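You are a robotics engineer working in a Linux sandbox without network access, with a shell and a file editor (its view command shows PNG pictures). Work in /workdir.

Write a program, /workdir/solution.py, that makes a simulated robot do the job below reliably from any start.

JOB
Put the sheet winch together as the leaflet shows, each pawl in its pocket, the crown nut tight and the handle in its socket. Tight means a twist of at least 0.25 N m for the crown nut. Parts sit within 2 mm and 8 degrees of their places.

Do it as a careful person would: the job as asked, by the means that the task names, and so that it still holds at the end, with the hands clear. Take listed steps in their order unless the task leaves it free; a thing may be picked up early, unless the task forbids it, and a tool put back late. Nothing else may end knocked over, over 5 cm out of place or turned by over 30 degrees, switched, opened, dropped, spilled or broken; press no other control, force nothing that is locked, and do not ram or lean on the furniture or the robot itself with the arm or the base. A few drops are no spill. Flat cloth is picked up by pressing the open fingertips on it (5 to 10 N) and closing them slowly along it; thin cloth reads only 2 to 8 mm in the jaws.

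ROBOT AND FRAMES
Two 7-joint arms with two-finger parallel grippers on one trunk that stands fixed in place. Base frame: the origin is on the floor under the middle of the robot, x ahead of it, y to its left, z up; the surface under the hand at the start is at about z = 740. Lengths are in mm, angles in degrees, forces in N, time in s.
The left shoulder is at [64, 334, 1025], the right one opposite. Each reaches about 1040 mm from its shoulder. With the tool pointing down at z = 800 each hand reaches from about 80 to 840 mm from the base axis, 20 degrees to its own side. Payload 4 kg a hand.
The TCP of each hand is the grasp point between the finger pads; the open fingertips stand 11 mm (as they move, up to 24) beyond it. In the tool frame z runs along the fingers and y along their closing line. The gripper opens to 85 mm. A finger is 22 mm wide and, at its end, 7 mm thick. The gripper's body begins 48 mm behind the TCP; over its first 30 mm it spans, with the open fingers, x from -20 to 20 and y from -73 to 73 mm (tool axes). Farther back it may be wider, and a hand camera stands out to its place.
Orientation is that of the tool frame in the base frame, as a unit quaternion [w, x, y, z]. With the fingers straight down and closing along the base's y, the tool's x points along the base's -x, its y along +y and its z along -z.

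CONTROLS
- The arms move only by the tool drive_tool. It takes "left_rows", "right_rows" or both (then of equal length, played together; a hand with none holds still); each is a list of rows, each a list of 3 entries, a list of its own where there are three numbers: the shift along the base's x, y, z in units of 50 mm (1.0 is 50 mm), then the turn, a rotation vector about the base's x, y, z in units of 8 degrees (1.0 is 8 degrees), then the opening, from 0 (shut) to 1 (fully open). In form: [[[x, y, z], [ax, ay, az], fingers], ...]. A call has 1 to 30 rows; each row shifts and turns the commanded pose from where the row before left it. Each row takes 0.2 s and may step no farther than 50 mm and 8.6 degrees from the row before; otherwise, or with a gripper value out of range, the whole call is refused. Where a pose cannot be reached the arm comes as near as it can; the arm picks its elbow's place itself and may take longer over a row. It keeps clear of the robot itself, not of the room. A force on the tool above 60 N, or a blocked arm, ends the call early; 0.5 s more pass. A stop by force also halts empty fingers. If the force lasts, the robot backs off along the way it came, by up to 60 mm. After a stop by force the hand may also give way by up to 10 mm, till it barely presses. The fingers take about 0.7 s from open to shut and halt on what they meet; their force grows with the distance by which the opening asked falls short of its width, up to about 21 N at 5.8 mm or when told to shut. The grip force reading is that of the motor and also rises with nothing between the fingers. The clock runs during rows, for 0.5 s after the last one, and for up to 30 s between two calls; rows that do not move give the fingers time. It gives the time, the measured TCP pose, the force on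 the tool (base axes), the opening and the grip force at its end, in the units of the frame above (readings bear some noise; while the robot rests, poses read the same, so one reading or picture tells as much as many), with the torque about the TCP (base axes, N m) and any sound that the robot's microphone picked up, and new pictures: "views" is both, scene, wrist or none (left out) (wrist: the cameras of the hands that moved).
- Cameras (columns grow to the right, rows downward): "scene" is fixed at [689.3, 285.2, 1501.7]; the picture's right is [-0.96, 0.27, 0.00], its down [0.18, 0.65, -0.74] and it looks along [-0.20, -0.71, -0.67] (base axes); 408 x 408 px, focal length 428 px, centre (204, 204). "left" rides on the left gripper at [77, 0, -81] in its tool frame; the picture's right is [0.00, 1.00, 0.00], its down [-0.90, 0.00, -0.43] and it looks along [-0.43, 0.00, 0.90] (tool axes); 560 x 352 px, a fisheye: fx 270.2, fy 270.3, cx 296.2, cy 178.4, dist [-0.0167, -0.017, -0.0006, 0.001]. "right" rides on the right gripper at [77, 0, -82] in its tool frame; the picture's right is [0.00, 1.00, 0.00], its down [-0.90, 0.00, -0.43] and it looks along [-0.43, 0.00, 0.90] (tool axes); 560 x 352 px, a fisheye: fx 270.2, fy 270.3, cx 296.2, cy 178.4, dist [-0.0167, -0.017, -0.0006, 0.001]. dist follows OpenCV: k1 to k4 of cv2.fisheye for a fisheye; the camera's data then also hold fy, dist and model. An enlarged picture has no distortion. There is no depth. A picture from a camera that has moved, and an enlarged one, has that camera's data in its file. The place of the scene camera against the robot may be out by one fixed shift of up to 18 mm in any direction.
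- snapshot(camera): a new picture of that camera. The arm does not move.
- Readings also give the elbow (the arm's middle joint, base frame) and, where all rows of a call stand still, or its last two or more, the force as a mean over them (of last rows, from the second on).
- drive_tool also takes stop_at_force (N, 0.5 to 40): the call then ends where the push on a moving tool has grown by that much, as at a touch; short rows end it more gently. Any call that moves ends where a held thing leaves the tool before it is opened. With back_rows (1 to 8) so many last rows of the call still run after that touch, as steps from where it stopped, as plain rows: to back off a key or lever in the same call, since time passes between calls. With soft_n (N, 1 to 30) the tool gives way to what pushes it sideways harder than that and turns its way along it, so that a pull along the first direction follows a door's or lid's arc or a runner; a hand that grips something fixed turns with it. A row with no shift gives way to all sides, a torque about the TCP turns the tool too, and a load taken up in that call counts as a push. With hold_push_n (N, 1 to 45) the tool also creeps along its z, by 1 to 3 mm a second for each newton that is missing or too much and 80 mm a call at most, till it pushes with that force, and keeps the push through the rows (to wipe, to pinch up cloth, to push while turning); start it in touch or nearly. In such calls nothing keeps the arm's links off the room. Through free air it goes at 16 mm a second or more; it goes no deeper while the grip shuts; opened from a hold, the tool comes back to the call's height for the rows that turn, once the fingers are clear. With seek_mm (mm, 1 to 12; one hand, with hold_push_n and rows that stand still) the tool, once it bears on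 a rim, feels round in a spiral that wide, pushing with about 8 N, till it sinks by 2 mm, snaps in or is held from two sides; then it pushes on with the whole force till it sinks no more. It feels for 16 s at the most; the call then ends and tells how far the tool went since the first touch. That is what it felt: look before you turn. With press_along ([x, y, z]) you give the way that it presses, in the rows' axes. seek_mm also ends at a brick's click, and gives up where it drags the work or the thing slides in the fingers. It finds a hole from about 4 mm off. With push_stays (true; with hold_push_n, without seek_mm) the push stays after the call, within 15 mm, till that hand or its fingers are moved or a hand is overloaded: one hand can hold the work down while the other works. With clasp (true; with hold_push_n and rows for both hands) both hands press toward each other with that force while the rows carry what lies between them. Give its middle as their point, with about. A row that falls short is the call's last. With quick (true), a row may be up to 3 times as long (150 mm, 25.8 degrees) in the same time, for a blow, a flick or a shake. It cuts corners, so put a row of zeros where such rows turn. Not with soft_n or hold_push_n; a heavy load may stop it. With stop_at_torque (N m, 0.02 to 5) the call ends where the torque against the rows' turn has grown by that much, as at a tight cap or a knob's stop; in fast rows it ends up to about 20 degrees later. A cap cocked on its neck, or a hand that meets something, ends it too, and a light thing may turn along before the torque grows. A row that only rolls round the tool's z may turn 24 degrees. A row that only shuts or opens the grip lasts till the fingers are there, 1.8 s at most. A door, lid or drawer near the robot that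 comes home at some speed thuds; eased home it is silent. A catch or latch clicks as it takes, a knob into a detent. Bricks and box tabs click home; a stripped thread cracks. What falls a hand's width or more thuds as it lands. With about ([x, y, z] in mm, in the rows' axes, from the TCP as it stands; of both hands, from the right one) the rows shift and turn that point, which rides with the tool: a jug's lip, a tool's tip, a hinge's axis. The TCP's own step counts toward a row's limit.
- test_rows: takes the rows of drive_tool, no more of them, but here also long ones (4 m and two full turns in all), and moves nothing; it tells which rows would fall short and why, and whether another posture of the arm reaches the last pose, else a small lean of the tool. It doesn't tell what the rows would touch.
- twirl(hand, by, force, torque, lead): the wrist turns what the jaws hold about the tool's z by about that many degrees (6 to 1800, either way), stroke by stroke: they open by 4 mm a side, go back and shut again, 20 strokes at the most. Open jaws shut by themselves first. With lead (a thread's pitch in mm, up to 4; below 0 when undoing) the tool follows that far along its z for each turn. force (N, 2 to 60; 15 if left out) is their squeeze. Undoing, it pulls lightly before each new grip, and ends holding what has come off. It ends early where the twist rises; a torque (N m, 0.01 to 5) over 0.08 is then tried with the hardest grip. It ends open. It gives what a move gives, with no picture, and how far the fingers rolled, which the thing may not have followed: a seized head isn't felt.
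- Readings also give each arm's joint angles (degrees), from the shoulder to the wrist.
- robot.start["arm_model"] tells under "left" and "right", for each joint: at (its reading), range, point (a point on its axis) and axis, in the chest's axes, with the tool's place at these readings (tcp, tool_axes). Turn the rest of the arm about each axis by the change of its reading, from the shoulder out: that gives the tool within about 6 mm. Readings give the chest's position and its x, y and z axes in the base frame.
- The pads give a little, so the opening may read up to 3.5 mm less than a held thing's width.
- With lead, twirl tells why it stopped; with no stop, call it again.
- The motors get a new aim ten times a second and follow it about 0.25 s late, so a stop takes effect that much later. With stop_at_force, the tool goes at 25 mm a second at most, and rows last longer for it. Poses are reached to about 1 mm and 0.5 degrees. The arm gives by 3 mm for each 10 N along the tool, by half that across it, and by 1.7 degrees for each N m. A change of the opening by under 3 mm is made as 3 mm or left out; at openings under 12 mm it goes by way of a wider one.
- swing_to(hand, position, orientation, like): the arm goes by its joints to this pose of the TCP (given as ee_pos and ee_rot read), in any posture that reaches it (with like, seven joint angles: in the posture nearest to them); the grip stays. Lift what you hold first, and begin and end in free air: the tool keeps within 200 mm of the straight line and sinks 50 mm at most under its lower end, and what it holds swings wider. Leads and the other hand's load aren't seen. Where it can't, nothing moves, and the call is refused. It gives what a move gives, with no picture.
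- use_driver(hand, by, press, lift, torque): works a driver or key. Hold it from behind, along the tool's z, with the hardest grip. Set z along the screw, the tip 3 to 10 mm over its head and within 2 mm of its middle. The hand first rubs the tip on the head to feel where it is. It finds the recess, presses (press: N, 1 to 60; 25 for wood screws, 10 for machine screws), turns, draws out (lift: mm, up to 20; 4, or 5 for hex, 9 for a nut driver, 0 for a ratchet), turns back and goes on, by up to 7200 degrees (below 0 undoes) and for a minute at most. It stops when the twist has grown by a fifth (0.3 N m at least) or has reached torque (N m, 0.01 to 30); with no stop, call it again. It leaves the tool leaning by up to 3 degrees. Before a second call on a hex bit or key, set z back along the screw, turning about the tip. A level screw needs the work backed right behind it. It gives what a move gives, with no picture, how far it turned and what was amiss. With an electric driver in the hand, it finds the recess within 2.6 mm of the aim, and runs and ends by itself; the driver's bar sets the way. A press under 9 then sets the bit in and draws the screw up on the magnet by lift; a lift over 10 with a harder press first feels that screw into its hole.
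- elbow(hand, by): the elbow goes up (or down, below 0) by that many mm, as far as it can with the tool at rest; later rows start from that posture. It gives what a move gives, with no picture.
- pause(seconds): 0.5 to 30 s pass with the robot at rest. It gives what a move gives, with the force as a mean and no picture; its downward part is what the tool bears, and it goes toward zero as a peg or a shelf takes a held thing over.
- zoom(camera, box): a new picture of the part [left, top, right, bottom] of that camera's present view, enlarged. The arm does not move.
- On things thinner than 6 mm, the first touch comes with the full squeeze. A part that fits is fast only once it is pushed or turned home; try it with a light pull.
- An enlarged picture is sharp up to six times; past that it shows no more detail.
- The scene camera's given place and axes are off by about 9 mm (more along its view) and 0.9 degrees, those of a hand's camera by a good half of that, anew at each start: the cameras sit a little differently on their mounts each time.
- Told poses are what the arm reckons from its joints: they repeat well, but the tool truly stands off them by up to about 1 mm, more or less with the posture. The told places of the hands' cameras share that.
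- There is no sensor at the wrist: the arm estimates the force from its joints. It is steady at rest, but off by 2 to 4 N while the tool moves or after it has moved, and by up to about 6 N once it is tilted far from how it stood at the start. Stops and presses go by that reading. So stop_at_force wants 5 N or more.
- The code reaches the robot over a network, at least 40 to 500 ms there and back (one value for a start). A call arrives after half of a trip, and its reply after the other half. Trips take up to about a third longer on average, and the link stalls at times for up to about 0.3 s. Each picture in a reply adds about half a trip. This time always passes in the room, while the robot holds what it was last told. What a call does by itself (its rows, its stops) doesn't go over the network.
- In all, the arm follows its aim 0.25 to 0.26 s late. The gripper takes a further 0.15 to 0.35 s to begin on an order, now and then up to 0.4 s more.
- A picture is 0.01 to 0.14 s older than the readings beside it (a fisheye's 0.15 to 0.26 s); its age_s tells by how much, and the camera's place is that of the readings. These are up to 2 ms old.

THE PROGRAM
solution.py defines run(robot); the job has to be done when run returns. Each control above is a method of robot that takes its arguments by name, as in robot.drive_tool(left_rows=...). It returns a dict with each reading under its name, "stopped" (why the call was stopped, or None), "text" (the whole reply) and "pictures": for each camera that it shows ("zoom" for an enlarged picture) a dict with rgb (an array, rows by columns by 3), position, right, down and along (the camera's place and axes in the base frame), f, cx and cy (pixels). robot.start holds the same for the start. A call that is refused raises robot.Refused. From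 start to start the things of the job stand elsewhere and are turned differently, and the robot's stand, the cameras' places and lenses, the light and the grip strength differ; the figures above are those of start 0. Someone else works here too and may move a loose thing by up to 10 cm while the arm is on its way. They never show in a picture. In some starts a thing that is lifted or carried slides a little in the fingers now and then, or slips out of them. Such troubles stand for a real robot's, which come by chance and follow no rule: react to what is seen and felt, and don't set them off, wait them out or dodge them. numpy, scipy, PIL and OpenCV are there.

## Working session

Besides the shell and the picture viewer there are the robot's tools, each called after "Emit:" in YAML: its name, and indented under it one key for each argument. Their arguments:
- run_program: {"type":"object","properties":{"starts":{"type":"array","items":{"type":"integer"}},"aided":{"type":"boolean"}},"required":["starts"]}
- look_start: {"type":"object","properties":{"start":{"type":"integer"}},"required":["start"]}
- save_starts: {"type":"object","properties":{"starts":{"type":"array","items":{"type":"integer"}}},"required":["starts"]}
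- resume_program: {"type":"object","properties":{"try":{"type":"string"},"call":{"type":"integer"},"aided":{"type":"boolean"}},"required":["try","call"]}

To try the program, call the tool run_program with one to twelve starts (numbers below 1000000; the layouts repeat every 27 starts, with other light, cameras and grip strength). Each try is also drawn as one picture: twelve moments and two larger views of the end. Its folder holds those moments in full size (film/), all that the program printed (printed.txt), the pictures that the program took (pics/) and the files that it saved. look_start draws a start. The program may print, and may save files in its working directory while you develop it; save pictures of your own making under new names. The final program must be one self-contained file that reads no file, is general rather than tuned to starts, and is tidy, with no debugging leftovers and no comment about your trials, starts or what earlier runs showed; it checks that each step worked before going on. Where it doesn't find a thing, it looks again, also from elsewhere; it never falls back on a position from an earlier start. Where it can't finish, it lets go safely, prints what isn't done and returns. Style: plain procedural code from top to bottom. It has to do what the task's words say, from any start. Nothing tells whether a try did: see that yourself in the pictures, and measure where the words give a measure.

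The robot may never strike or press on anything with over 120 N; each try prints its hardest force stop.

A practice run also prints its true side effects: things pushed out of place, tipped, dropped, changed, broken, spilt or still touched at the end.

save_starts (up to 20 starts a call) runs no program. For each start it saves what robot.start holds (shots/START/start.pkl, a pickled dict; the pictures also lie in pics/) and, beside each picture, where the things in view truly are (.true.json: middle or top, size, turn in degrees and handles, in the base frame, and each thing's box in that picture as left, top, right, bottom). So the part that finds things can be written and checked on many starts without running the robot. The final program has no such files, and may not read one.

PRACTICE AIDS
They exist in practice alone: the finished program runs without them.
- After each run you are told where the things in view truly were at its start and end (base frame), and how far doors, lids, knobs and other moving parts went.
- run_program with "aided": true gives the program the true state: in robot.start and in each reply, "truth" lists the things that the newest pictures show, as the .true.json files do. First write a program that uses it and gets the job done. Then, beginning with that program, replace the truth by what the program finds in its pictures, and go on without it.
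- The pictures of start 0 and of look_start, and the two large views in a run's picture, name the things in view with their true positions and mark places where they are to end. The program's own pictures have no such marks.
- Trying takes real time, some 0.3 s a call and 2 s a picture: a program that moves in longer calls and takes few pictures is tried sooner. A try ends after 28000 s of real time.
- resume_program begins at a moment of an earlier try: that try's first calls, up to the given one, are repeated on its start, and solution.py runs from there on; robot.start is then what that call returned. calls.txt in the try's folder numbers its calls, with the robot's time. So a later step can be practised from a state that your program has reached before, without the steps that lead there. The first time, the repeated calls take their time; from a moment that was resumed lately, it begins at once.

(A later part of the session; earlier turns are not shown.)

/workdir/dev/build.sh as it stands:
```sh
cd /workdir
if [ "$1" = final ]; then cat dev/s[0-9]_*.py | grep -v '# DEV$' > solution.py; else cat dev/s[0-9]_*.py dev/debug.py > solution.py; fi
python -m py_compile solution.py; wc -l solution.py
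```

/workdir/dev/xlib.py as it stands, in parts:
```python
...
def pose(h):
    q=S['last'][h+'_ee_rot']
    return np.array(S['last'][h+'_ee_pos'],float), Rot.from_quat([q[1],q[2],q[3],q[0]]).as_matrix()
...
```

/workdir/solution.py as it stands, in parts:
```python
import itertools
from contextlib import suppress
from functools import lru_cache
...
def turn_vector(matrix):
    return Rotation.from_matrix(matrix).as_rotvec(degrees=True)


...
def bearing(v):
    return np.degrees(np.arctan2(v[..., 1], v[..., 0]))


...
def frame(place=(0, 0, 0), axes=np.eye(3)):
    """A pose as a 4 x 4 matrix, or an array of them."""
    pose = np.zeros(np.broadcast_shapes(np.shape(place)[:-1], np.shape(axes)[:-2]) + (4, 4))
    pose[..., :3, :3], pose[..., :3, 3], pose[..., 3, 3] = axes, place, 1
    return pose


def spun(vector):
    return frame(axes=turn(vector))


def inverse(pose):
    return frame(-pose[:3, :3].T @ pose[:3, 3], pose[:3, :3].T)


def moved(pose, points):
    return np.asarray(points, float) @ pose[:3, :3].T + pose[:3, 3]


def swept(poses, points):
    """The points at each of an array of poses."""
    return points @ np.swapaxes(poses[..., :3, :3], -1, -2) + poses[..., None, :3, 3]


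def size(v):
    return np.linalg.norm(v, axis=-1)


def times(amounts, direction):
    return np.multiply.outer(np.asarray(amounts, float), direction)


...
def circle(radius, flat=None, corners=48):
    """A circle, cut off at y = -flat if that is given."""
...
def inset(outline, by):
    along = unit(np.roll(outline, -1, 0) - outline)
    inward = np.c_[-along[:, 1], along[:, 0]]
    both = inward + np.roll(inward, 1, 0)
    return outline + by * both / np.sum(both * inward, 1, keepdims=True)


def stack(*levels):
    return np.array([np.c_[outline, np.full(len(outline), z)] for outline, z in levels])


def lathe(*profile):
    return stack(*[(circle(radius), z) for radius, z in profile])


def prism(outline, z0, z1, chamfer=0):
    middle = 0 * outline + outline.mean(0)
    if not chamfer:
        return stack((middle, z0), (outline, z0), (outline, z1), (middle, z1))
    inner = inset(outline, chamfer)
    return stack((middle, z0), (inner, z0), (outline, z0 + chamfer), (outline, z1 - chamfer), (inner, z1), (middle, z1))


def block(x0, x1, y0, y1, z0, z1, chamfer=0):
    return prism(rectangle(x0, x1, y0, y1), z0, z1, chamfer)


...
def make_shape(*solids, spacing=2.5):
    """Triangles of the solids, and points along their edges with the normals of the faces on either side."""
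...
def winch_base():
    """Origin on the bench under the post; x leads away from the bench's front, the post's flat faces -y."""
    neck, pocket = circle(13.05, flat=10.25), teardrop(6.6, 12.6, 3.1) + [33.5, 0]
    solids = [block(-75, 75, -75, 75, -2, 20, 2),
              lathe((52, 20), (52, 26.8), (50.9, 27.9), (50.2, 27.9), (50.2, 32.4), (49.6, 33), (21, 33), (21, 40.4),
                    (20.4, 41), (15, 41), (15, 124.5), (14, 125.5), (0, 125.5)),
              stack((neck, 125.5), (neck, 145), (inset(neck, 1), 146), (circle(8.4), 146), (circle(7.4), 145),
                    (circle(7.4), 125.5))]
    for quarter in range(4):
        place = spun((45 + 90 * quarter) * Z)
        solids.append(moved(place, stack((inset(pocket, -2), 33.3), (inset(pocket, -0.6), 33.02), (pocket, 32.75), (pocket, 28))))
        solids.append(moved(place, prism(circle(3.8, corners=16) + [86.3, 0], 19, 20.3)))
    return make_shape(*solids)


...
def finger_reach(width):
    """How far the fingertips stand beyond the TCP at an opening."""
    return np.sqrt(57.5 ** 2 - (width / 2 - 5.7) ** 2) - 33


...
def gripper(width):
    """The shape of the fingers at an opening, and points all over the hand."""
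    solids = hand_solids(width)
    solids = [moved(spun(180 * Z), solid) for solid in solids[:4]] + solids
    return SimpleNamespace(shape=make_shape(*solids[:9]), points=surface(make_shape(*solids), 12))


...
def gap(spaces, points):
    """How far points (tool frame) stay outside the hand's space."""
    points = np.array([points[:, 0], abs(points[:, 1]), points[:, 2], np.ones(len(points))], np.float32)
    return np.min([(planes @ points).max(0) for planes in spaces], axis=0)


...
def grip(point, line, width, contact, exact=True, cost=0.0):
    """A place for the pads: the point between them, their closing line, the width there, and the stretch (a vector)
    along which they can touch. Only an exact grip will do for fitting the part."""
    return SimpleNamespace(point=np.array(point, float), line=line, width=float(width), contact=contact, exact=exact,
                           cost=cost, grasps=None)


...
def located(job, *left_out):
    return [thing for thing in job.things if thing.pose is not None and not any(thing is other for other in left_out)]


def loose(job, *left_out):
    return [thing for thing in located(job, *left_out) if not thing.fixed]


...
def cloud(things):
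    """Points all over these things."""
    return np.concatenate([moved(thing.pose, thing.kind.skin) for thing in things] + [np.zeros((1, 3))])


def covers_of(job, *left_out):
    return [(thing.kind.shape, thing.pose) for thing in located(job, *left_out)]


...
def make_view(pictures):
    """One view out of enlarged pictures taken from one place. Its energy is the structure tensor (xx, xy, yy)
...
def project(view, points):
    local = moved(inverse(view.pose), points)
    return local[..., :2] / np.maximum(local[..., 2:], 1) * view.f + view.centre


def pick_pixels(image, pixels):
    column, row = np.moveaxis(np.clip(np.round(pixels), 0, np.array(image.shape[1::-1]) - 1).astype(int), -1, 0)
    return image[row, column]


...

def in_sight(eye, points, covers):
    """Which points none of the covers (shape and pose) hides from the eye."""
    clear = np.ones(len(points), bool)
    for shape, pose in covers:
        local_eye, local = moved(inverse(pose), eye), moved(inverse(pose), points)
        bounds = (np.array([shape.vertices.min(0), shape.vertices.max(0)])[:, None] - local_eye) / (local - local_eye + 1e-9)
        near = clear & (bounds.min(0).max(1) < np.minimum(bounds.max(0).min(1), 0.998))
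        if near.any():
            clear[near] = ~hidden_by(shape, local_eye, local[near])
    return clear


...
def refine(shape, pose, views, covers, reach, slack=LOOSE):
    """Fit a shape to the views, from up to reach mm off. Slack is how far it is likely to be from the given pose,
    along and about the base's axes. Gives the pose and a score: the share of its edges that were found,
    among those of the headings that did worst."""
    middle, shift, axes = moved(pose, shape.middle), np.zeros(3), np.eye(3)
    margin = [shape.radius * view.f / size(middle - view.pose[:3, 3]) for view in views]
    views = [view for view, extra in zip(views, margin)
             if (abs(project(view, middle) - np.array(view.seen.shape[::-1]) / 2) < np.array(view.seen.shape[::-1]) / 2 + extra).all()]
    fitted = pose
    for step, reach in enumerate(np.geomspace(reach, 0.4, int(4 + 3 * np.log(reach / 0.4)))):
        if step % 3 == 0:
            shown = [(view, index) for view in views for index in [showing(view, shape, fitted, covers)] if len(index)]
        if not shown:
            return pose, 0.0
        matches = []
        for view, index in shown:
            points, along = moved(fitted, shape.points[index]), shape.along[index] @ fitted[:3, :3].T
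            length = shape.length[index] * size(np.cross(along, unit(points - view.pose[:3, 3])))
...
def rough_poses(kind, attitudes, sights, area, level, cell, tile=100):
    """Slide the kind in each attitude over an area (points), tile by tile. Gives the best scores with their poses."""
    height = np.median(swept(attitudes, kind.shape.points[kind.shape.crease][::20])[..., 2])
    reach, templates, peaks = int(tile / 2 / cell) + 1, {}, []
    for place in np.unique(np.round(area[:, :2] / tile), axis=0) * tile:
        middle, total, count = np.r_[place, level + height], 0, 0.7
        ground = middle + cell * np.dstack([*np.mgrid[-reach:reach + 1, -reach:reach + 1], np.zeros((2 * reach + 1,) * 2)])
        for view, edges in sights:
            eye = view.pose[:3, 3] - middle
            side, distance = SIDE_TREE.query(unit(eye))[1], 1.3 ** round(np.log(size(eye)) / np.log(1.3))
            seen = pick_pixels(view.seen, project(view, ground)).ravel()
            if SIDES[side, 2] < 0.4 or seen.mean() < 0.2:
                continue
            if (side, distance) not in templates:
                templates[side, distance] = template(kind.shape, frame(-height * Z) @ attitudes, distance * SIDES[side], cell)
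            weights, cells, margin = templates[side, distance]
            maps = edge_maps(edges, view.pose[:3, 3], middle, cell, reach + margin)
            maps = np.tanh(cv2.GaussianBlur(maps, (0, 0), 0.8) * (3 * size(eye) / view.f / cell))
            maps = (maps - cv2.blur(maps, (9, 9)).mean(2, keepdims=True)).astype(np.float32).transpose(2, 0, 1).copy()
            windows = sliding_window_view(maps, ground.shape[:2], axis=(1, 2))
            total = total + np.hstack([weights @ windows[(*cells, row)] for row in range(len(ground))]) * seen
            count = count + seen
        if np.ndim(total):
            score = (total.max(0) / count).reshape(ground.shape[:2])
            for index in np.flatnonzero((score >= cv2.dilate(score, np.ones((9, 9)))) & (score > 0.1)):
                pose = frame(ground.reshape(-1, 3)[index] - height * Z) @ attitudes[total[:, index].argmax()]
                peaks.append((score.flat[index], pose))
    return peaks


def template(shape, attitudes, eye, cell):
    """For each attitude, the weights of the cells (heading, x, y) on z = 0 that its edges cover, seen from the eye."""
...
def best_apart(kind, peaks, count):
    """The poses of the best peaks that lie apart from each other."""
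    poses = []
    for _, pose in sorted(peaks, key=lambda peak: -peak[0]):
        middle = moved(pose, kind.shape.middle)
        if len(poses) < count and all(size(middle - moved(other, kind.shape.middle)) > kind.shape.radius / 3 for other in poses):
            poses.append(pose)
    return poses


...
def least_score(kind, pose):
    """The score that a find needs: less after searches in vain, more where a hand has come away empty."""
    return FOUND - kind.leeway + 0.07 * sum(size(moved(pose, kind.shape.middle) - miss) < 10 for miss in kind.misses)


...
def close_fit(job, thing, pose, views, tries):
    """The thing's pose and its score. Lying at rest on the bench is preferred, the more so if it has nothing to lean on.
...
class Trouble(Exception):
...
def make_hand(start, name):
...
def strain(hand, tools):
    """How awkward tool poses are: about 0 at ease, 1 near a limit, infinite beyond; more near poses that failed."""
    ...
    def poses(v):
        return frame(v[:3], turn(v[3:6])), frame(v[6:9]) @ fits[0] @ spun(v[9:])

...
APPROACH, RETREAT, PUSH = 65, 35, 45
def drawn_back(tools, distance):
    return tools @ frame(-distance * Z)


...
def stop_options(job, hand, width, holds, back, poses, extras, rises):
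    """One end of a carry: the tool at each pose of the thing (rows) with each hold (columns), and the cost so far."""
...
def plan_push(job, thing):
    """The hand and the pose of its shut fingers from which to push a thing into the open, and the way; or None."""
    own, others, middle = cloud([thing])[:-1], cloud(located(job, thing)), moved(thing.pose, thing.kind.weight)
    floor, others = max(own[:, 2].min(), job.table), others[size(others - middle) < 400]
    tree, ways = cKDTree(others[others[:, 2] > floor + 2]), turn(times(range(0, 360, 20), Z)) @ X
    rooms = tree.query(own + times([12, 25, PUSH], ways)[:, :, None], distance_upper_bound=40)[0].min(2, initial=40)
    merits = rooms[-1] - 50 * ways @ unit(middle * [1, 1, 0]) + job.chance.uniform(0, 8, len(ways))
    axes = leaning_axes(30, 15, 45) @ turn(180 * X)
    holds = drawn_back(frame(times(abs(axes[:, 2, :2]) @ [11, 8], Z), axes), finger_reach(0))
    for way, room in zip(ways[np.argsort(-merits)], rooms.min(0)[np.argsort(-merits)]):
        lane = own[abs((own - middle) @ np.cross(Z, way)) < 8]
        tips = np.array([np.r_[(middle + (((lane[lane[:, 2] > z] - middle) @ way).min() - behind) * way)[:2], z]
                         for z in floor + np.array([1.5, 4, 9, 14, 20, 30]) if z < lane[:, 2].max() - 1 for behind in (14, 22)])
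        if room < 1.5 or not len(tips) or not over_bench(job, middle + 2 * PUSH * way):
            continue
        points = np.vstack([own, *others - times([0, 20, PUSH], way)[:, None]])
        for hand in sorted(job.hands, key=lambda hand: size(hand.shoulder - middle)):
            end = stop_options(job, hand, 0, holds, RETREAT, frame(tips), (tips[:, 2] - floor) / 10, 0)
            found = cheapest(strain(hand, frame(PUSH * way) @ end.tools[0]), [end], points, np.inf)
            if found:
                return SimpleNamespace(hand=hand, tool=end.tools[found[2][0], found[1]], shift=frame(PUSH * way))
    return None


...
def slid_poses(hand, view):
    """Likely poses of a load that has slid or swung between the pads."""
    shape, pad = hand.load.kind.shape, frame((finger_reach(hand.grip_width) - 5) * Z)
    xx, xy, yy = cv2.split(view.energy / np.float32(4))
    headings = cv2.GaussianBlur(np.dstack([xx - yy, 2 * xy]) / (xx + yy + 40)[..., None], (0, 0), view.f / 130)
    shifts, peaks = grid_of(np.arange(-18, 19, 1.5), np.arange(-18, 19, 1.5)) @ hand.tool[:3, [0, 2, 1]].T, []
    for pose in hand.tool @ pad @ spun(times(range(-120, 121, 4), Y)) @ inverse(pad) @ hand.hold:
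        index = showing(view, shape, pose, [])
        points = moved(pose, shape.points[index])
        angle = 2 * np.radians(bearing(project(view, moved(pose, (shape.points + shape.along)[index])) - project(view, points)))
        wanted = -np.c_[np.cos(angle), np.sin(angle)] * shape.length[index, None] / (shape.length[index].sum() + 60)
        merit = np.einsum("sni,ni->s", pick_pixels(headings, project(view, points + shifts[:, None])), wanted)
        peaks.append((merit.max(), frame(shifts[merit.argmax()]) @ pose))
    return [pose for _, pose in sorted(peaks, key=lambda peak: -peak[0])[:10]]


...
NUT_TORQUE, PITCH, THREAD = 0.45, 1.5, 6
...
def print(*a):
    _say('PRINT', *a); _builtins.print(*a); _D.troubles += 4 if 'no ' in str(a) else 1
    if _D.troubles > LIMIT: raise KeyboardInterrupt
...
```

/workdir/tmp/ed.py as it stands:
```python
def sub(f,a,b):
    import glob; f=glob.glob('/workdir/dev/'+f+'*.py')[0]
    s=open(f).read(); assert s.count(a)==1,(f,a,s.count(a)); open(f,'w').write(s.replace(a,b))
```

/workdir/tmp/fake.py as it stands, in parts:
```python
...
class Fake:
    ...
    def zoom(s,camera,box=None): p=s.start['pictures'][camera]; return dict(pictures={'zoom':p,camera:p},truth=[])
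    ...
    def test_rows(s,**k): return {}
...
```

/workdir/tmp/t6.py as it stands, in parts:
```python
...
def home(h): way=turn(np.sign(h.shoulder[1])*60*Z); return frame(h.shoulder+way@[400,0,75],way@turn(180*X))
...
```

```bash
cd /workdir && sed -n 231,460p dev/s8_work.py
```

```text
    """The handle's weight can wedge its stud part way down the socket: press it home. Gives the hand that did so."""
    hand, tool = go_over_post(job, job.seat[2, 3] + 11 + finger_reach(0), 0)
    creep(job, hand, [tool])
    play(job, hand, still(hand, 10), hold_push_n=25)
    DEBUG("pressed", hand.tool[:3, 3] - tool[:3, 3])  # DEV
    play(job, hand, rows_along(hand, [drawn_back(tool, RETREAT)], 10))
    return hand


def seat_score(job, thing, seat, views):
    """How clearly the views show the thing in its seat."""
    pose, score = best_fit(thing.kind.shape, seat, views, covers_of(job, thing), 1 + thing.kind.shape.radius / 30,
                           (0.5, 0.5, 1.5, 2, 2, 2), 6, TRUST)
    DEBUG("view", "seat", views[0], thing.kind, pose, score, seat, job, None)  # DEV
    return score * lies_at(thing.kind, pose, seat, 2.3)


def fit_on_post(job, kind, seat, views):
    """The best pose of a part that has not come down to its seat or points another way, and its score."""
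    guesses = [*frame(times(np.arange(0, job.table + 180 - seat[2, 3], 6), Z)) @ seat,
               *seat @ spun(times(np.arange(0, 360, 360 if kind.round else 400 / kind.shape.radius), Z))]
    fits = [best_fit(kind.shape, guess, views, covers_of(job), 5, LOOSE, 2) for guess in guesses]
    return max([fit for fit in fits if fit[0][2, 3] > seat[2, 3] - 2], key=lambda fit: fit[1], default=(seat, 0))


def check_seat(job, hand, thing, seat):
    """Look whether the thing sits: with the hand that has put it there, and if in doubt from other sides. If it does
    not, see whether it is elsewhere on the post. The nylon washer has to show clearly: it is like the hub below it."""
    kind, clear = thing.kind, FOUND + 0.25 * (thing.kind.name == "nylon washer")
    thing.pose, thing.fixed = seat, True
    if hand and seat_score(job, thing, seat, [look(job, hand, around(thing, seat, 10))]) > clear:
        return True
    try:
        views = views_round(job, moved(job.base.pose, 80 * Z), 100 + kind.shape.radius, 1.0)
    finally:
        thing.fixed = False
        lose(thing)
    for view in views:
        align(job, view, covers_of(job, job.base) + [(kind.shape, seat)], seat[:3, 3])
    seated = seat_score(job, thing, seat, views)
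    pose, score = (seat, 0) if seated > clear else fit_on_post(job, kind, seat, views)
    DEBUG("view", "post", views[0], kind, pose, score, seat, job, None) if score else 0  # DEV
    if score > clear + 0.08:
        thing.pose, thing.fixed = pose, lies_at(kind, pose, seat, 2.3)
    elif seated > clear - kind.leeway - 0.08 * bool(hand):
        thing.pose, thing.fixed = seat, True
    return thing.fixed


# ---------------------------------------------------------------- the job

def on_top_of(job, thing):
    """The uppermost of the loose things that lie on this one, or None."""
    below, pile = thing, [thing]
    while True:
        points, eye = cloud([below])[:-1], middle_of(below) + 3000 * Z
        above = [other for other in loose(job, *pile) if in_sight(eye, points, [(other.kind.shape, other.pose)]).mean() < 0.98]
        if not above:
            return None if below is thing else below
        below = above[0]
        pile.append(below)


def find_parts(job, name):
    """The loose parts of a kind, or none if a lost one turns out to be in the seat. Where things were lost or disturbed
    it looks again, then all over the bench and on the post, and at last under the things that could hide one."""
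    def found():
        return [thing for thing in loose(job) if thing.kind.name == name]

    def lost():
        return [thing for thing in job.things if thing.pose is None and thing.kind.name == name]

    for thing in lost():
        if thing.last is not None and size(thing.last[:2] - job.seat[:2, 3]) < thing.kind.shape.radius:
            if check_seat(job, None, thing, job.seat):
                return []
    for thing in job.things:
        if thing.pose is None and thing.last is not None:
            spot, thing.last = thing.last, None
            search_round(job, spot)
    if not found():
        lost()[0].kind.leeway = min(lost()[0].kind.leeway + 0.05, 0.1)
        survey(job)
    if not found() and check_seat(job, None, lost()[0], job.seat):
        return []
    for thing in sorted(loose(job), key=lambda thing: -thing.kind.shape.radius)[:4]:
        if not found() and thing.pose is not None:
            move_aside(job, on_top_of(job, thing) or thing)
    if not found():
        raise Trouble("no %s was found" % name)
    return found()


def fit_part(job, name):
    """Bring a part to the seat. If none can go there as it lies, make that possible first."""
    for _ in range(5):
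        things = sorted(find_parts(job, name), key=lambda thing: size(middle_of(thing) - job.seat[:3, 3]))
        if not things:
            return
        for thing in things:
            places = seat_places(job, thing, job.seat)
            plan = None if on_top_of(job, thing) else plan_carry(job, thing, places)
            if plan:
                break
        if plan:
            pick_up(job, thing, plan)
            if places.final[insert(job, plan.hand, places, plan.place)]:
                if check_seat(job, press_handle(job) if name == "handle" else plan.hand, thing, job.seat):
                    return
                raise Trouble("the %s is not in its seat" % name)
        else:
            tree = cKDTree(cloud(things[:1])[:-1])
            near = [other for other in loose(job, *things) if tree.query(cloud([other]))[0].min() < 50]
            if not any(move_aside(job, on_top_of(job, thing) or thing) for thing in things + near):
                break
    raise Trouble("there is no way to take hold of the %s" % name)


def clear_base(job):
    """Take away whatever lies on the base, where it would be in the way."""
    for thing in sorted(loose(job), key=lambda thing: -middle_of(thing)[2]):
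        if thing.pose is not None and size(cloud([thing])[:, :2] - job.base.pose[:2, 3]).min() < 70:
            move_aside(job, on_top_of(job, thing) or thing)


def tighten_nut(job):
    """Run the nut down its thread until the twist rises, and see that it is down."""
    nut, seat = next(thing for thing in job.things if thing.kind.name == "crown nut"), job.seat @ frame(-THREAD * Z)
    if nut.pose is None or size((nut.pose - seat)[:2, 3]) > 3:
        fit_part(job, "crown nut")
    hand, tool = go_over_post(job, middle_of(nut)[2] - 2.5 + finger_reach(44), opening_for(44))
    if creep(job, hand, [tool]) > 3:
        back_off(job, hand, hand.opening)
        raise Trouble("the fingers do not get round the crown nut")
    for _ in range(4):
        reply = note(job, job.robot.twirl(hand=hand.name, by=720, force=20, torque=NUT_TORQUE, lead=PITCH))
        DEBUG("twirl", reply["stopped"], hand.tool[:3, 3] - tool[:3, 3])  # DEV
        if reply["stopped"]:
            break
    back_off(job, hand, max(hand.width, hand.opening))
    if not check_seat(job, hand, nut, seat) or "rose to the torque" not in str(reply["stopped"]):
        raise Trouble("the crown nut is not tight")


def let_go(job):
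    """Lay down whatever a hand still holds: on a free spot, or else gently on what lies below it."""
    for hand in job.hands:
        with suppress(Trouble, job.robot.Refused):
            places = hand.load and free_places(job, hand.load)
            place = plan_put(job, hand, places, None) if places and len(places.poses) else None
            if place is not None:
                put_down(job, hand, places, place)
        with suppress(Trouble, job.robot.Refused):
            if hand.load:
                creep(job, hand, [frame((job.table - hand.tool[2, 3]) * Z) @ hand.tool], force=6)
                spot = hand.tool[:3, 3]
                release(job, hand)
                search_round(job, spot)


def persist(job, step, *arguments):
    """Try a step until it has worked. Tells whether it has."""
    for attempt in range(10):
        try:
            if attempt % 3 == 2 and job.surveys:
                survey(job)
            step(job, *arguments)
            return True
        except (Trouble, job.robot.Refused) as trouble:
            print("Trying again:", trouble)
            let_go(job)
    return False


def park_hands(job):
    for hand in sorted(job.hands, key=lambda hand: -abs(hand.tool[1, 3])):
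        park(job, hand)


NUT_TORQUE, PITCH, THREAD = 0.45, 1.5, 6

SEATS = [*[("pawl", spun(angle * Z) @ frame([33.5, 0, 28])) for angle in (45, -45, 135, -135)],
         *[(name, frame(height * Z)) for name, height in (
             ("spindle", 71), ("thrust washer", 41), ("roller bearing", 45), ("bearing spacer", 67), ("roller bearing", 77),
             ("drum", 34), ("wide-bore jaw", 91), ("stripper ring", 96), ("crown jaw", 107), ("nylon washer", 121),
             ("feeder arm", 125.5), ("crown nut", 134.5 + THREAD))],
         ("handle", frame(168 * Z, turn(-90 * Z)))]


def assemble(job):
    """Go through the leaflet's steps. Tells what is not done."""
    if not (persist(job, park_hands) and persist(job, find_base) and persist(job, survey)):
        return ["fit the " + name for name, _ in SEATS]
    for number, (name, seat) in enumerate(SEATS):
        later = ["fit the " + name for name, _ in SEATS[number + 1:]]
        DEBUG("step", job, number, name)  # DEV
        job.seat = job.base.pose @ seat
        persist(job, clear_base)
        if not persist(job, fit_part, name):
            return ["fit the " + name] + later
        if name == "crown nut" and not persist(job, tighten_nut):
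            return ["tighten the crown nut"] + later
        for hand in job.hands:
            hand.shunned.clear()
    return []


def run(robot):
    kinds, fixtures = make_kinds(), ["base", "racks", "leaflet"]
    things = [SimpleNamespace(kind=kinds[name], pose=None, last=None, fixed=name in fixtures)
              for name in fixtures + [name for name, _ in SEATS]]
    job = SimpleNamespace(robot=robot, hands=[make_hand(robot.start, name) for name in ("left", "right")], things=things,
                          base=things[0], racks=things[1], table=740.0, heading=0.0, surveys=0, seat=None,
                          chance=np.random.default_rng(0))
    note(job, robot.start)
    undone = assemble(job)
    persist(job, park_hands)
    print("Not done: " + ", ".join(undone) if undone else "The winch is together.")
```

```bash
cd /workdir && cp -r dev tmp/dev_bak1 && grep -n '.\{121,\}' dev/s[0-9]_*.py | grep -v '# DEV$' | cut -c1-200; cat tmp/ed.py; python -c "import black" ; python -c "import autopep8"; python --version
```

```text
dev/s1_shapes.py:149:        triangles += [np.stack([index[:-1], after[:-1], after[1:]], -1), np.stack([index[:-1], after[1:], index[1:]], -1)]
dev/s1_shapes.py:226:        solids.append(moved(place, stack((inset(pocket, -2), 33.3), (inset(pocket, -0.6), 33.02), (pocket, 32.75), (pocket, 28))))
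dev/s1_shapes.py:256:    return make_shape(lathe((0, 0), (6.2, 0), (7, 0.8), (7, 75), (9.3, 75), (10, 75.7), (10, 96.2), (9.2, 97), (6.95, 97),
dev/s1_shapes.py:262:    return make_shape(block(80, 140, 140, 400, 0, 6.5), block(91, 121, 160, 200, 6, 35), block(81, 139, 266, 284, 6, 16.5),
dev/s2_kinds.py:69:        pawl_grips.append(grip([*ends.mean(0)[:2], 7.5], line, np.ptp(ends @ line), 15 * Z, False, 6 * (abs(angle) > 20)))
dev/s3_edges.py:63:        bounds = (np.array([shape.vertices.min(0), shape.vertices.max(0)])[:, None] - local_eye) / (local - local_eye + 1e-9)
dev/s3_edges.py:107:             if (abs(project(view, middle) - np.array(view.seen.shape[::-1]) / 2) < np.array(view.seen.shape[::-1]) / 2 + extra).all()]
dev/s4_search.py:26:    outlines = np.round(project(view, outlines[(moved(inverse(view.pose), outlines)[..., 2] > 2).all(1)])).astype(np.int32)
dev/s4_search.py:68:        ground = middle + cell * np.dstack([*np.mgrid[-reach:reach + 1, -reach:reach + 1], np.zeros((2 * reach + 1,) * 2)])
dev/s4_search.py:76:                templates[side, distance] = template(kind.shape, frame(-height * Z) @ attitudes, distance * SIDES[side], cell)
dev/s4_search.py:96:    cast, ahead = (eye - rays * eye[2] / rays[..., 2:] for rays in (swept(attitudes, p) - eye for p in (points, points + along)))
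dev/s4_search.py:101:    used, column = np.unique(np.ravel_multi_index((heading, x + margin, y + margin), layout).ravel(), return_inverse=True)
dev/s4_search.py:113:        if len(poses) < count and all(size(middle - moved(other, kind.shape.middle)) > kind.shape.radius / 3 for other in poses):
dev/s4_search.py:173:    """The thing's pose and its score. Lying at rest on the bench is preferred, the more so if it has nothing to lean on.
dev/s4_search.py:206:            if thing and refine(kind.shape, pose, views, covers_of(job), 0.5)[1] > max(least_score(kind, pose), 0.7 * score):
dev/s5_motion.py:67:    """Poses on the straight way to the goal, eased in and out; the tool rolls the way round that its last joint allows."""
dev/s5_motion.py:116:    tree, points = cKDTree(cloud(located(job)), balanced_tree=False), gripper(round(max(hand.width, hand.opening))).points
dev/s5_motion.py:132:    return [[((after[:3, 3] - before[:3, 3]) / 50).tolist(), (turn_vector(after[:3, :3] @ before[:3, :3].T) / 8).tolist(),
dev/s5_motion.py:170:    if "fall short" in job.robot.test_rows(**{hand.name + "_rows": next(rows for rows in trials if len(rows) <= 30)})["text"]:
dev/s5_motion.py:187:        above = [frame(np.r_[hand.tool[:2, 3] + share * (hand.shoulder - hand.tool[:3, 3])[:2], goal[2, 3]], hand.tool[:3, :3])
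dev/s6_find.py:25:    boxes = np.array([[x, y, x + 0.52, y + 0.52] for x in (0, 0.48) for y in (0, 0.48)]) * [width, height, width, height]
dev/s6_find.py:96:        if sum(pick_pixels(view.seen, project(view, middle)) and in_sight(view.pose[:3, 3], middle[None], covers + view.covers)[0]
dev/s7_plan.py:26:        tools = frame(grip.point + (depth - finger_reach(grip.width))[:, None] * z + aside[:, None] * x, np.stack([x, y, z], -1))
dev/s7_plan.py:61:    cost[alive] += np.max([strain(hand, stop) for stop in (tools[alive], drawn_back(tools[alive], back), raised)], axis=0)
dev/s7_plan.py:83:                room = gap([end.space[piece]], np.einsum("ni,nij->nj", points[near[nearest]] - tools[:, :3, 3], tools[:, :3, :3]))
dev/s7_plan.py:97:        usable = np.flatnonzero(np.isfinite(stop_options(job, hand, grip.width, holds, APPROACH, twins, 0, rise).cost).any(0))
dev/s7_plan.py:114:    end = stop_options(job, hand, hand.grip_width, inverse(hand.hold)[None], RETREAT, places.poses, extras, places.rises)
dev/s7_plan.py:131:                         for z in floor + np.array([1.5, 4, 9, 14, 20, 30]) if z < lane[:, 2].max() - 1 for behind in (14, 22)])
dev/s7_plan.py:178:    cost = np.where(room > 9, 6 * np.exp(-room / 25), 99) + (far / 150 + job.chance.uniform(0, 0.7, len(spots)))[:, None]
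dev/s8_work.py:78:        angle = 2 * np.radians(bearing(project(view, moved(pose, (shape.points + shape.along)[index])) - project(view, points)))
dev/s8_work.py:287:        above = [other for other in loose(job, *pile) if in_sight(eye, points, [(other.kind.shape, other.pose)]).mean() < 0.98]
dev/s8_work.py:414:             ("spindle", 71), ("thrust washer", 41), ("roller bearing", 45), ("bearing spacer", 67), ("roller bearing", 77),
dev/s8_work.py:442:    job = SimpleNamespace(robot=robot, hands=[make_hand(robot.start, name) for name in ("left", "right")], things=things,
def sub(f,a,b):
    import glob; f=glob.glob('/workdir/dev/'+f+'*.py')[0]
    s=open(f).read(); assert s.count(a)==1,(f,a,s.count(a)); open(f,'w').write(s.replace(a,b))
Python 3.13.15Traceback (most recent call last):
  File "<string>", line 1, in <module>
    import black
ModuleNotFoundError: No module named 'black'
Traceback (most recent call last):
  File "<string>", line 1, in <module>
    import autopep8
ModuleNotFoundError: No module named 'autopep8'
```

```bash
cd /workdir && cat > tmp/e.py <<'EOF'
exec(open('/workdir/tmp/ed.py').read())
sub('s1','import itertools\nfrom contextlib','''"""Put the sheet winch together.

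The base and the parts are found by fitting their shapes to the edges in the cameras' pictures. Each part, in the
leaflet's order, is then looked at from close by, gripped, measured in the fingers, lowered into its place and seen
to sit. The crown nut is run down until its twist rises, and the handle is pressed home. A part that has been moved or
has slipped is looked for again. Lengths are in mm and angles in degrees; poses are 4 x 4 matrices in the base frame.
"""
import itertools
from contextlib''')
sub('s1','''        triangles += [np.stack([index[:-1], after[:-1], after[1:]], -1), np.stack([index[:-1], after[1:], index[1:]], -1)]
''','''        triangles += [np.stack([index[:-1], after[:-1], after[1:]], -1),
                      np.stack([index[:-1], after[1:], index[1:]], -1)]
''')
sub('s1','''    for quarter in range(4):
        place = spun((45 + 90 * quarter) * Z)
        solids.append(moved(place, stack((inset(pocket, -2), 33.3), (inset(pocket, -0.6), 33.02), (pocket, 32.75), (pocket, 28))))
        solids.append(moved(place, prism(circle(3.8, corners=16) + [86.3, 0], 19, 20.3)))
''','''    hollow = stack((inset(pocket, -2), 33.3), (inset(pocket, -0.6), 33.02), (pocket, 32.75), (pocket, 28))
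    screw = prism(circle(3.8, corners=16) + [86.3, 0], 19, 20.3)
    solids += [moved(spun(angle * Z), solid) for angle in (45, 135, 225, 315) for solid in (hollow, screw)]
''')
sub('s1','''    return make_shape(lathe((0, 0), (6.2, 0), (7, 0.8), (7, 75), (9.3, 75), (10, 75.7), (10, 96.2), (9.2, 97), (6.95, 97),
                            (6.15, 96.2), (6.15, 80), (0, 80)))''','''    return make_shape(lathe((0, 0), (6.2, 0), (7, 0.8), (7, 75), (9.3, 75), (10, 75.7), (10, 96.2), (9.2, 97),
                            (6.95, 97), (6.15, 96.2), (6.15, 80), (0, 80)))''')
sub('s1','''    return make_shape(block(80, 140, 140, 400, 0, 6.5), block(91, 121, 160, 200, 6, 35), block(81, 139, 266, 284, 6, 16.5),
                      block(81, 139, 351, 369, 6, 16.5), block(100, 140, -400, -130, 0, 6.5),
                      block(100, 140, -168, -132, 6, 38.5), block(100, 140, -238, -202, 6, 27),
                      block(100, 140, -380, -360, 6, 26.5))''','''    return make_shape(block(80, 140, 140, 400, 0, 6.5), block(91, 121, 160, 200, 6, 35),
                      block(81, 139, 266, 284, 6, 16.5), block(81, 139, 351, 369, 6, 16.5),
                      block(100, 140, -400, -130, 0, 6.5), block(100, 140, -168, -132, 6, 38.5),
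                      block(100, 140, -238, -202, 6, 27), block(100, 140, -380, -360, 6, 26.5))''')
sub('s2','15 * Z, False, 6 * (abs(angle) > 20)))','15 * Z, False, 6))')
sub('s3','''        bounds = (np.array([shape.vertices.min(0), shape.vertices.max(0)])[:, None] - local_eye) / (local - local_eye + 1e-9)
''','''        box = np.array([shape.vertices.min(0), shape.vertices.max(0)])
        bounds = (box[:, None] - local_eye) / (local - local_eye + 1e-9)
''')
sub('s3','''    margin = [shape.radius * view.f / size(middle - view.pose[:3, 3]) for view in views]
    views = [view for view, extra in zip(views, margin)
             if (abs(project(view, middle) - np.array(view.seen.shape[::-1]) / 2) < np.array(view.seen.shape[::-1]) / 2 + extra).all()]
    fitted = pose
''','''    views, fitted = [view for view in views if in_frame(view, middle, shape.radius)], pose
''')
sub('s3','''def in_sight(eye''','''def in_frame(view, middle, radius):
    """Whether any of a ball lies within the view."""
    half = np.array(view.seen.shape[::-1]) / 2
    return (abs(project(view, middle) - half) < half + radius * view.f / size(middle - view.pose[:3, 3])).all()


def in_sight(eye''')
sub('s4','''    outlines = np.round(project(view, outlines[(moved(inverse(view.pose), outlines)[..., 2] > 2).all(1)])).astype(np.int32)
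''','''    in_front = (moved(inverse(view.pose), outlines)[..., 2] > 2).all(1)
    outlines = np.round(project(view, outlines[in_front])).astype(np.int32)
''')
sub('s4','''    for place in np.unique(np.round(area[:, :2] / tile), axis=0) * tile:
''','''    square = cell * np.dstack([*np.mgrid[-reach:reach + 1, -reach:reach + 1], np.zeros((2 * reach + 1,) * 2)])
    for place in np.unique(np.round(area[:, :2] / tile), axis=0) * tile:
''')
sub('s4','''        ground = middle + cell * np.dstack([*np.mgrid[-reach:reach + 1, -reach:reach + 1], np.zeros((2 * reach + 1,) * 2)])
''','''        ground = middle + square
''')
sub('s4','''    reach, templates, peaks = int(tile / 2 / cell) + 1, {}, []
''','''    reach, lowered, templates, peaks = int(tile / 2 / cell) + 1, frame(-height * Z) @ attitudes, {}, []
''')
sub('s4','template(kind.shape, frame(-height * Z) @ attitudes, distance','template(kind.shape, lowered, distance')
sub('s4','''    cast, ahead = (eye - rays * eye[2] / rays[..., 2:] for rays in (swept(attitudes, p) - eye for p in (points, points + along)))
''','''    rays = swept(attitudes, np.array([points, points + along])) - eye
    cast, ahead = eye - rays * eye[2] / rays[..., 2:]
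''')
sub('s4','''    used, column = np.unique(np.ravel_multi_index((heading, x + margin, y + margin), layout).ravel(), return_inverse=True)
''','''    cells = np.ravel_multi_index((heading, x + margin, y + margin), layout)
    used, column = np.unique(cells.ravel(), return_inverse=True)
''')
sub('s4','''        middle = moved(pose, kind.shape.middle)
        if len(poses) < count and all(size(middle - moved(other, kind.shape.middle)) > kind.shape.radius / 3 for other in poses):
            poses.append(pose)
''','''        apart = (size(moved(pose, kind.shape.middle) - moved(other, kind.shape.middle)) for other in poses)
        if len(poses) < count and all(distance > kind.shape.radius / 3 for distance in apart):
            poses.append(pose)
''')
sub('s4','''the more so if it has nothing to lean on.
    A pawl looks''','''the more so if it has nothing to lean
    on. A pawl looks''')
sub('s4','''            if thing and refine(kind.shape, pose, views, covers_of(job), 0.5)[1] > max(least_score(kind, pose), 0.7 * score):
                thing.pose, score = close_fit(job, thing, pose, views, 6)
''','''            needed = max(least_score(kind, pose), 0.7 * score)
            if thing and refine(kind.shape, pose, views, covers_of(job), 0.5)[1] > needed:
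                thing.pose = close_fit(job, thing, pose, views, 6)[0]
''')
sub('s5','''"""Poses on the straight way to the goal, eased in and out; the tool rolls the way round that its last joint allows."""''','''"""Poses on the straight way to the goal, eased in and out; the tool rolls the way that its last joint allows."""''')
sub('s5','''    tree, points = cKDTree(cloud(located(job)), balanced_tree=False), gripper(round(max(hand.width, hand.opening))).points
''','''    tree = cKDTree(cloud(located(job)), balanced_tree=False)
    points = gripper(round(max(hand.width, hand.opening))).points
''')
sub('s5','''    return [[((after[:3, 3] - before[:3, 3]) / 50).tolist(), (turn_vector(after[:3, :3] @ before[:3, :3].T) / 8).tolist(),
''','''    return [[((after[:3, 3] - before[:3, 3]) / 50).tolist(),
             (turn_vector(after[:3, :3] @ before[:3, :3].T) / 8).tolist(),
''')
sub('s5','''    if "fall short" in job.robot.test_rows(**{hand.name + "_rows": next(rows for rows in trials if len(rows) <= 30)})["text"]:
''','''    trial = next(rows for rows in trials if len(rows) <= 30)
    if "fall short" in job.robot.test_rows(**{hand.name + "_rows": trial})["text"]:
''')
sub('s5','''        above = [frame(np.r_[hand.tool[:2, 3] + share * (hand.shoulder - hand.tool[:3, 3])[:2], goal[2, 3]], hand.tool[:3, :3])
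                 for share in (0.1, 0.3, -0.2)]
''','''        inward, rise = (hand.shoulder - hand.tool[:3, 3]) * [1, 1, 0], goal[2, 3] - hand.tool[2, 3]
        above = frame(times([0.1, 0.3, -0.2], inward) + rise * Z) @ hand.tool
''')
sub('s6','''    boxes = np.array([[x, y, x + 0.52, y + 0.52] for x in (0, 0.48) for y in (0, 0.48)]) * [width, height, width, height]
    yield make_view([job.robot.zoom(camera="scene", box=box)["pictures"]["zoom"] for box in boxes.astype(int).tolist()])
''','''    quarters = np.array([[x, y, x + 0.52, y + 0.52] for x in (0, 0.48) for y in (0, 0.48)])
    boxes = (quarters * [width, height, width, height]).astype(int).tolist()
    yield make_view([job.robot.zoom(camera="scene", box=box)["pictures"]["zoom"] for box in boxes])
''')
sub('s6','''        if sum(pick_pixels(view.seen, project(view, middle)) and in_sight(view.pose[:3, 3], middle[None], covers + view.covers)[0]
               for view in views) >= 2:
''','''        if sum(in_sight(view.pose[:3, 3], middle[None], covers + view.covers)[0]
               for view in views if pick_pixels(view.seen, project(view, middle))) >= 2:
''')
sub('s7','''        tools = frame(grip.point + (depth - finger_reach(grip.width))[:, None] * z + aside[:, None] * x, np.stack([x, y, z], -1))
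''','''        tools = frame(grip.point + (depth - finger_reach(grip.width))[:, None] * z + aside[:, None] * x,
                      np.stack([x, y, z], -1))
''')
sub('s7','''    cost[alive] += np.max([strain(hand, stop) for stop in (tools[alive], drawn_back(tools[alive], back), raised)], axis=0)
''','''    stops = tools[alive], drawn_back(tools[alive], back), raised
    cost[alive] += np.max([strain(hand, stop) for stop in stops], axis=0)
''')
sub('s7','''                room = gap([end.space[piece]], np.einsum("ni,nij->nj", points[near[nearest]] - tools[:, :3, 3], tools[:, :3, :3]))
''','''                offsets = np.einsum("ni,nij->nj", points[near[nearest]] - tools[:, :3, 3], tools[:, :3, :3])
                room = gap([end.space[piece]], offsets)
''')
sub('s7','''        usable = np.flatnonzero(np.isfinite(stop_options(job, hand, grip.width, holds, APPROACH, twins, 0, rise).cost).any(0))
''','''        picks = stop_options(job, hand, grip.width, holds, APPROACH, twins, 0, rise)
        usable = np.flatnonzero(np.isfinite(picks.cost).any(0))
''')
sub('s7','''    end = stop_options(job, hand, hand.grip_width, inverse(hand.hold)[None], RETREAT, places.poses, extras, places.rises)
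''','''    holds = inverse(hand.hold)[None]
    end = stop_options(job, hand, hand.grip_width, holds, RETREAT, places.poses, extras, places.rises)
''')
sub('s7','''        tips = np.array([np.r_[(middle + (((lane[lane[:, 2] > z] - middle) @ way).min() - behind) * way)[:2], z]
                         for z in floor + np.array([1.5, 4, 9, 14, 20, 30]) if z < lane[:, 2].max() - 1 for behind in (14, 22)])
''','''        heights = [z for z in floor + np.array([1.5, 4, 9, 14, 20, 30]) if z < lane[:, 2].max() - 1]
        tips = np.array([np.r_[(middle + (((lane[lane[:, 2] > z] - middle) @ way).min() - behind) * way)[:2], z]
                         for z in heights for behind in (14, 22)])
''')
sub('s7','''    cost = np.where(room > 9, 6 * np.exp(-room / 25), 99) + (far / 150 + job.chance.uniform(0, 0.7, len(spots)))[:, None]
''','''    cost = np.where(room > 9, 6 * np.exp(-room / 25), 99)
    cost = cost + (far / 150 + job.chance.uniform(0, 0.7, len(spots)))[:, None]
''')
sub('s8','''        points = moved(pose, shape.points[index])
        angle = 2 * np.radians(bearing(project(view, moved(pose, (shape.points + shape.along)[index])) - project(view, points)))
''','''        points, ahead = moved(pose, shape.points[index]), moved(pose, (shape.points + shape.along)[index])
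        angle = 2 * np.radians(bearing(project(view, ahead) - project(view, points)))
''')
sub('s8','''        above = [other for other in loose(job, *pile) if in_sight(eye, points, [(other.kind.shape, other.pose)]).mean() < 0.98]
''','''        above = [other for other in loose(job, *pile)
                 if in_sight(eye, points, [(other.kind.shape, other.pose)]).mean() < 0.98]
''')
sub('s8','''             ("spindle", 71), ("thrust washer", 41), ("roller bearing", 45), ("bearing spacer", 67), ("roller bearing", 77),
             ("drum", 34), ("wide-bore jaw", 91), ("stripper ring", 96), ("crown jaw", 107), ("nylon washer", 121),
             ("feeder arm", 125.5), ("crown nut", 134.5 + THREAD))],''','''             ("spindle", 71), ("thrust washer", 41), ("roller bearing", 45), ("bearing spacer", 67),
             ("roller bearing", 77), ("drum", 34), ("wide-bore jaw", 91), ("stripper ring", 96), ("crown jaw", 107),
             ("nylon washer", 121), ("feeder arm", 125.5), ("crown nut", 134.5 + THREAD))],''')
sub('s8','''
SEATS = [*[''','''
# The leaflet's steps: each part with its seat in the frame of the winch's base.
SEATS = [*[''')
sub('s8','''    job = SimpleNamespace(robot=robot, hands=[make_hand(robot.start, name) for name in ("left", "right")], things=things,
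                          base=things[0], racks=things[1], table=740.0, heading=0.0, surveys=0, seat=None,
                          chance=np.random.default_rng(0))
''','''    hands = [make_hand(robot.start, name) for name in ("left", "right")]
    job = SimpleNamespace(robot=robot, hands=hands, things=things, base=things[0], racks=things[1], table=740.0,
                          heading=0.0, surveys=0, seat=None, chance=np.random.default_rng(0))
''')
EOF
python tmp/e.py && grep -n '.\{121,\}' dev/s[0-9]_*.py | grep -v '# DEV$' | cut -c1-200; sh dev/build.sh final && cat > tmp/lint.py <<'EOF'
import ast,builtins,symtable,sys
src=open('/workdir/solution.py').read(); tree=ast.parse(src)
top=symtable.symtable(src,'s','exec'); G={s.get_name() for s in top.get_symbols() if s.is_assigned() or s.is_imported() or s.is_namespace()}
used={n.id for n in ast.walk(tree) if isinstance(n,ast.Name) and isinstance(n.ctx,ast.Load)}
print('unused globals',G-used)
def walk(t):
    for s in t.get_symbols():
        if s.is_global() and s.is_referenced() and s.get_name() not in G and not hasattr(builtins,s.get_name()): print('undefined',t.get_name(),s.get_name())
    for c in t.get_children(): walk(c)
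walk(top)
for f in ast.walk(tree):
    if isinstance(f,ast.FunctionDef):
        st={n.id for n in ast.walk(f) if isinstance(n,ast.Name) and isinstance(n.ctx,ast.Store)}|{a.arg for a in f.args.args}
        ld={n.id for n in ast.walk(f) if isinstance(n,ast.Name) and isinstance(n.ctx,ast.Load)}
        if st-ld-{'_'}: print('unused local',f.name,st-ld-{'_'})
        if st&G: print('shadows',f.name,st&G)
attrs={n.attr for n in ast.walk(tree) if isinstance(n,ast.Attribute) and isinstance(n.ctx,ast.Load)}
for n in ast.walk(tree):
    if isinstance(n,ast.Call) and getattr(n.func,'id','')=='SimpleNamespace':
        u=[k.arg for k in n.keywords if k.arg not in attrs]
        if u: print('unused attr',u)
EOF
python tmp/lint.py
```

```text
1836 solution.py
unused globals {'run', 'wrap'}
shadows wrap {'angle'}
shadows circle {'angle'}
shadows tube {'height'}
shadows ring {'height'}
shadows jaw {'height'}
shadows winch_base {'angle'}
shadows sphere {'height', 'angle'}
shadows make_kind {'name'}
shadows make_kinds {'height', 'angle'}
shadows make_view {'height'}
shadows trace_edges {'angle'}
shadows rough_poses {'height'}
shadows plausible {'height'}
shadows make_hand {'name'}
shadows zoom_box {'angle'}
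shadows outlooks {'height', 'angle'}
shadows calibrate {'angle'}
shadows views_round {'angle'}
shadows grasps {'grip'}
shadows plan_carry {'grip'}
shadows seat_places {'height'}
shadows slid_poses {'angle'}
shadows measure_hold {'search'}
shadows go_over_post {'height'}
shadows find_parts {'name'}
shadows fit_part {'name'}
shadows assemble {'name'}
shadows run {'name'}
shadows plain_ring {'name', 'height'}
```

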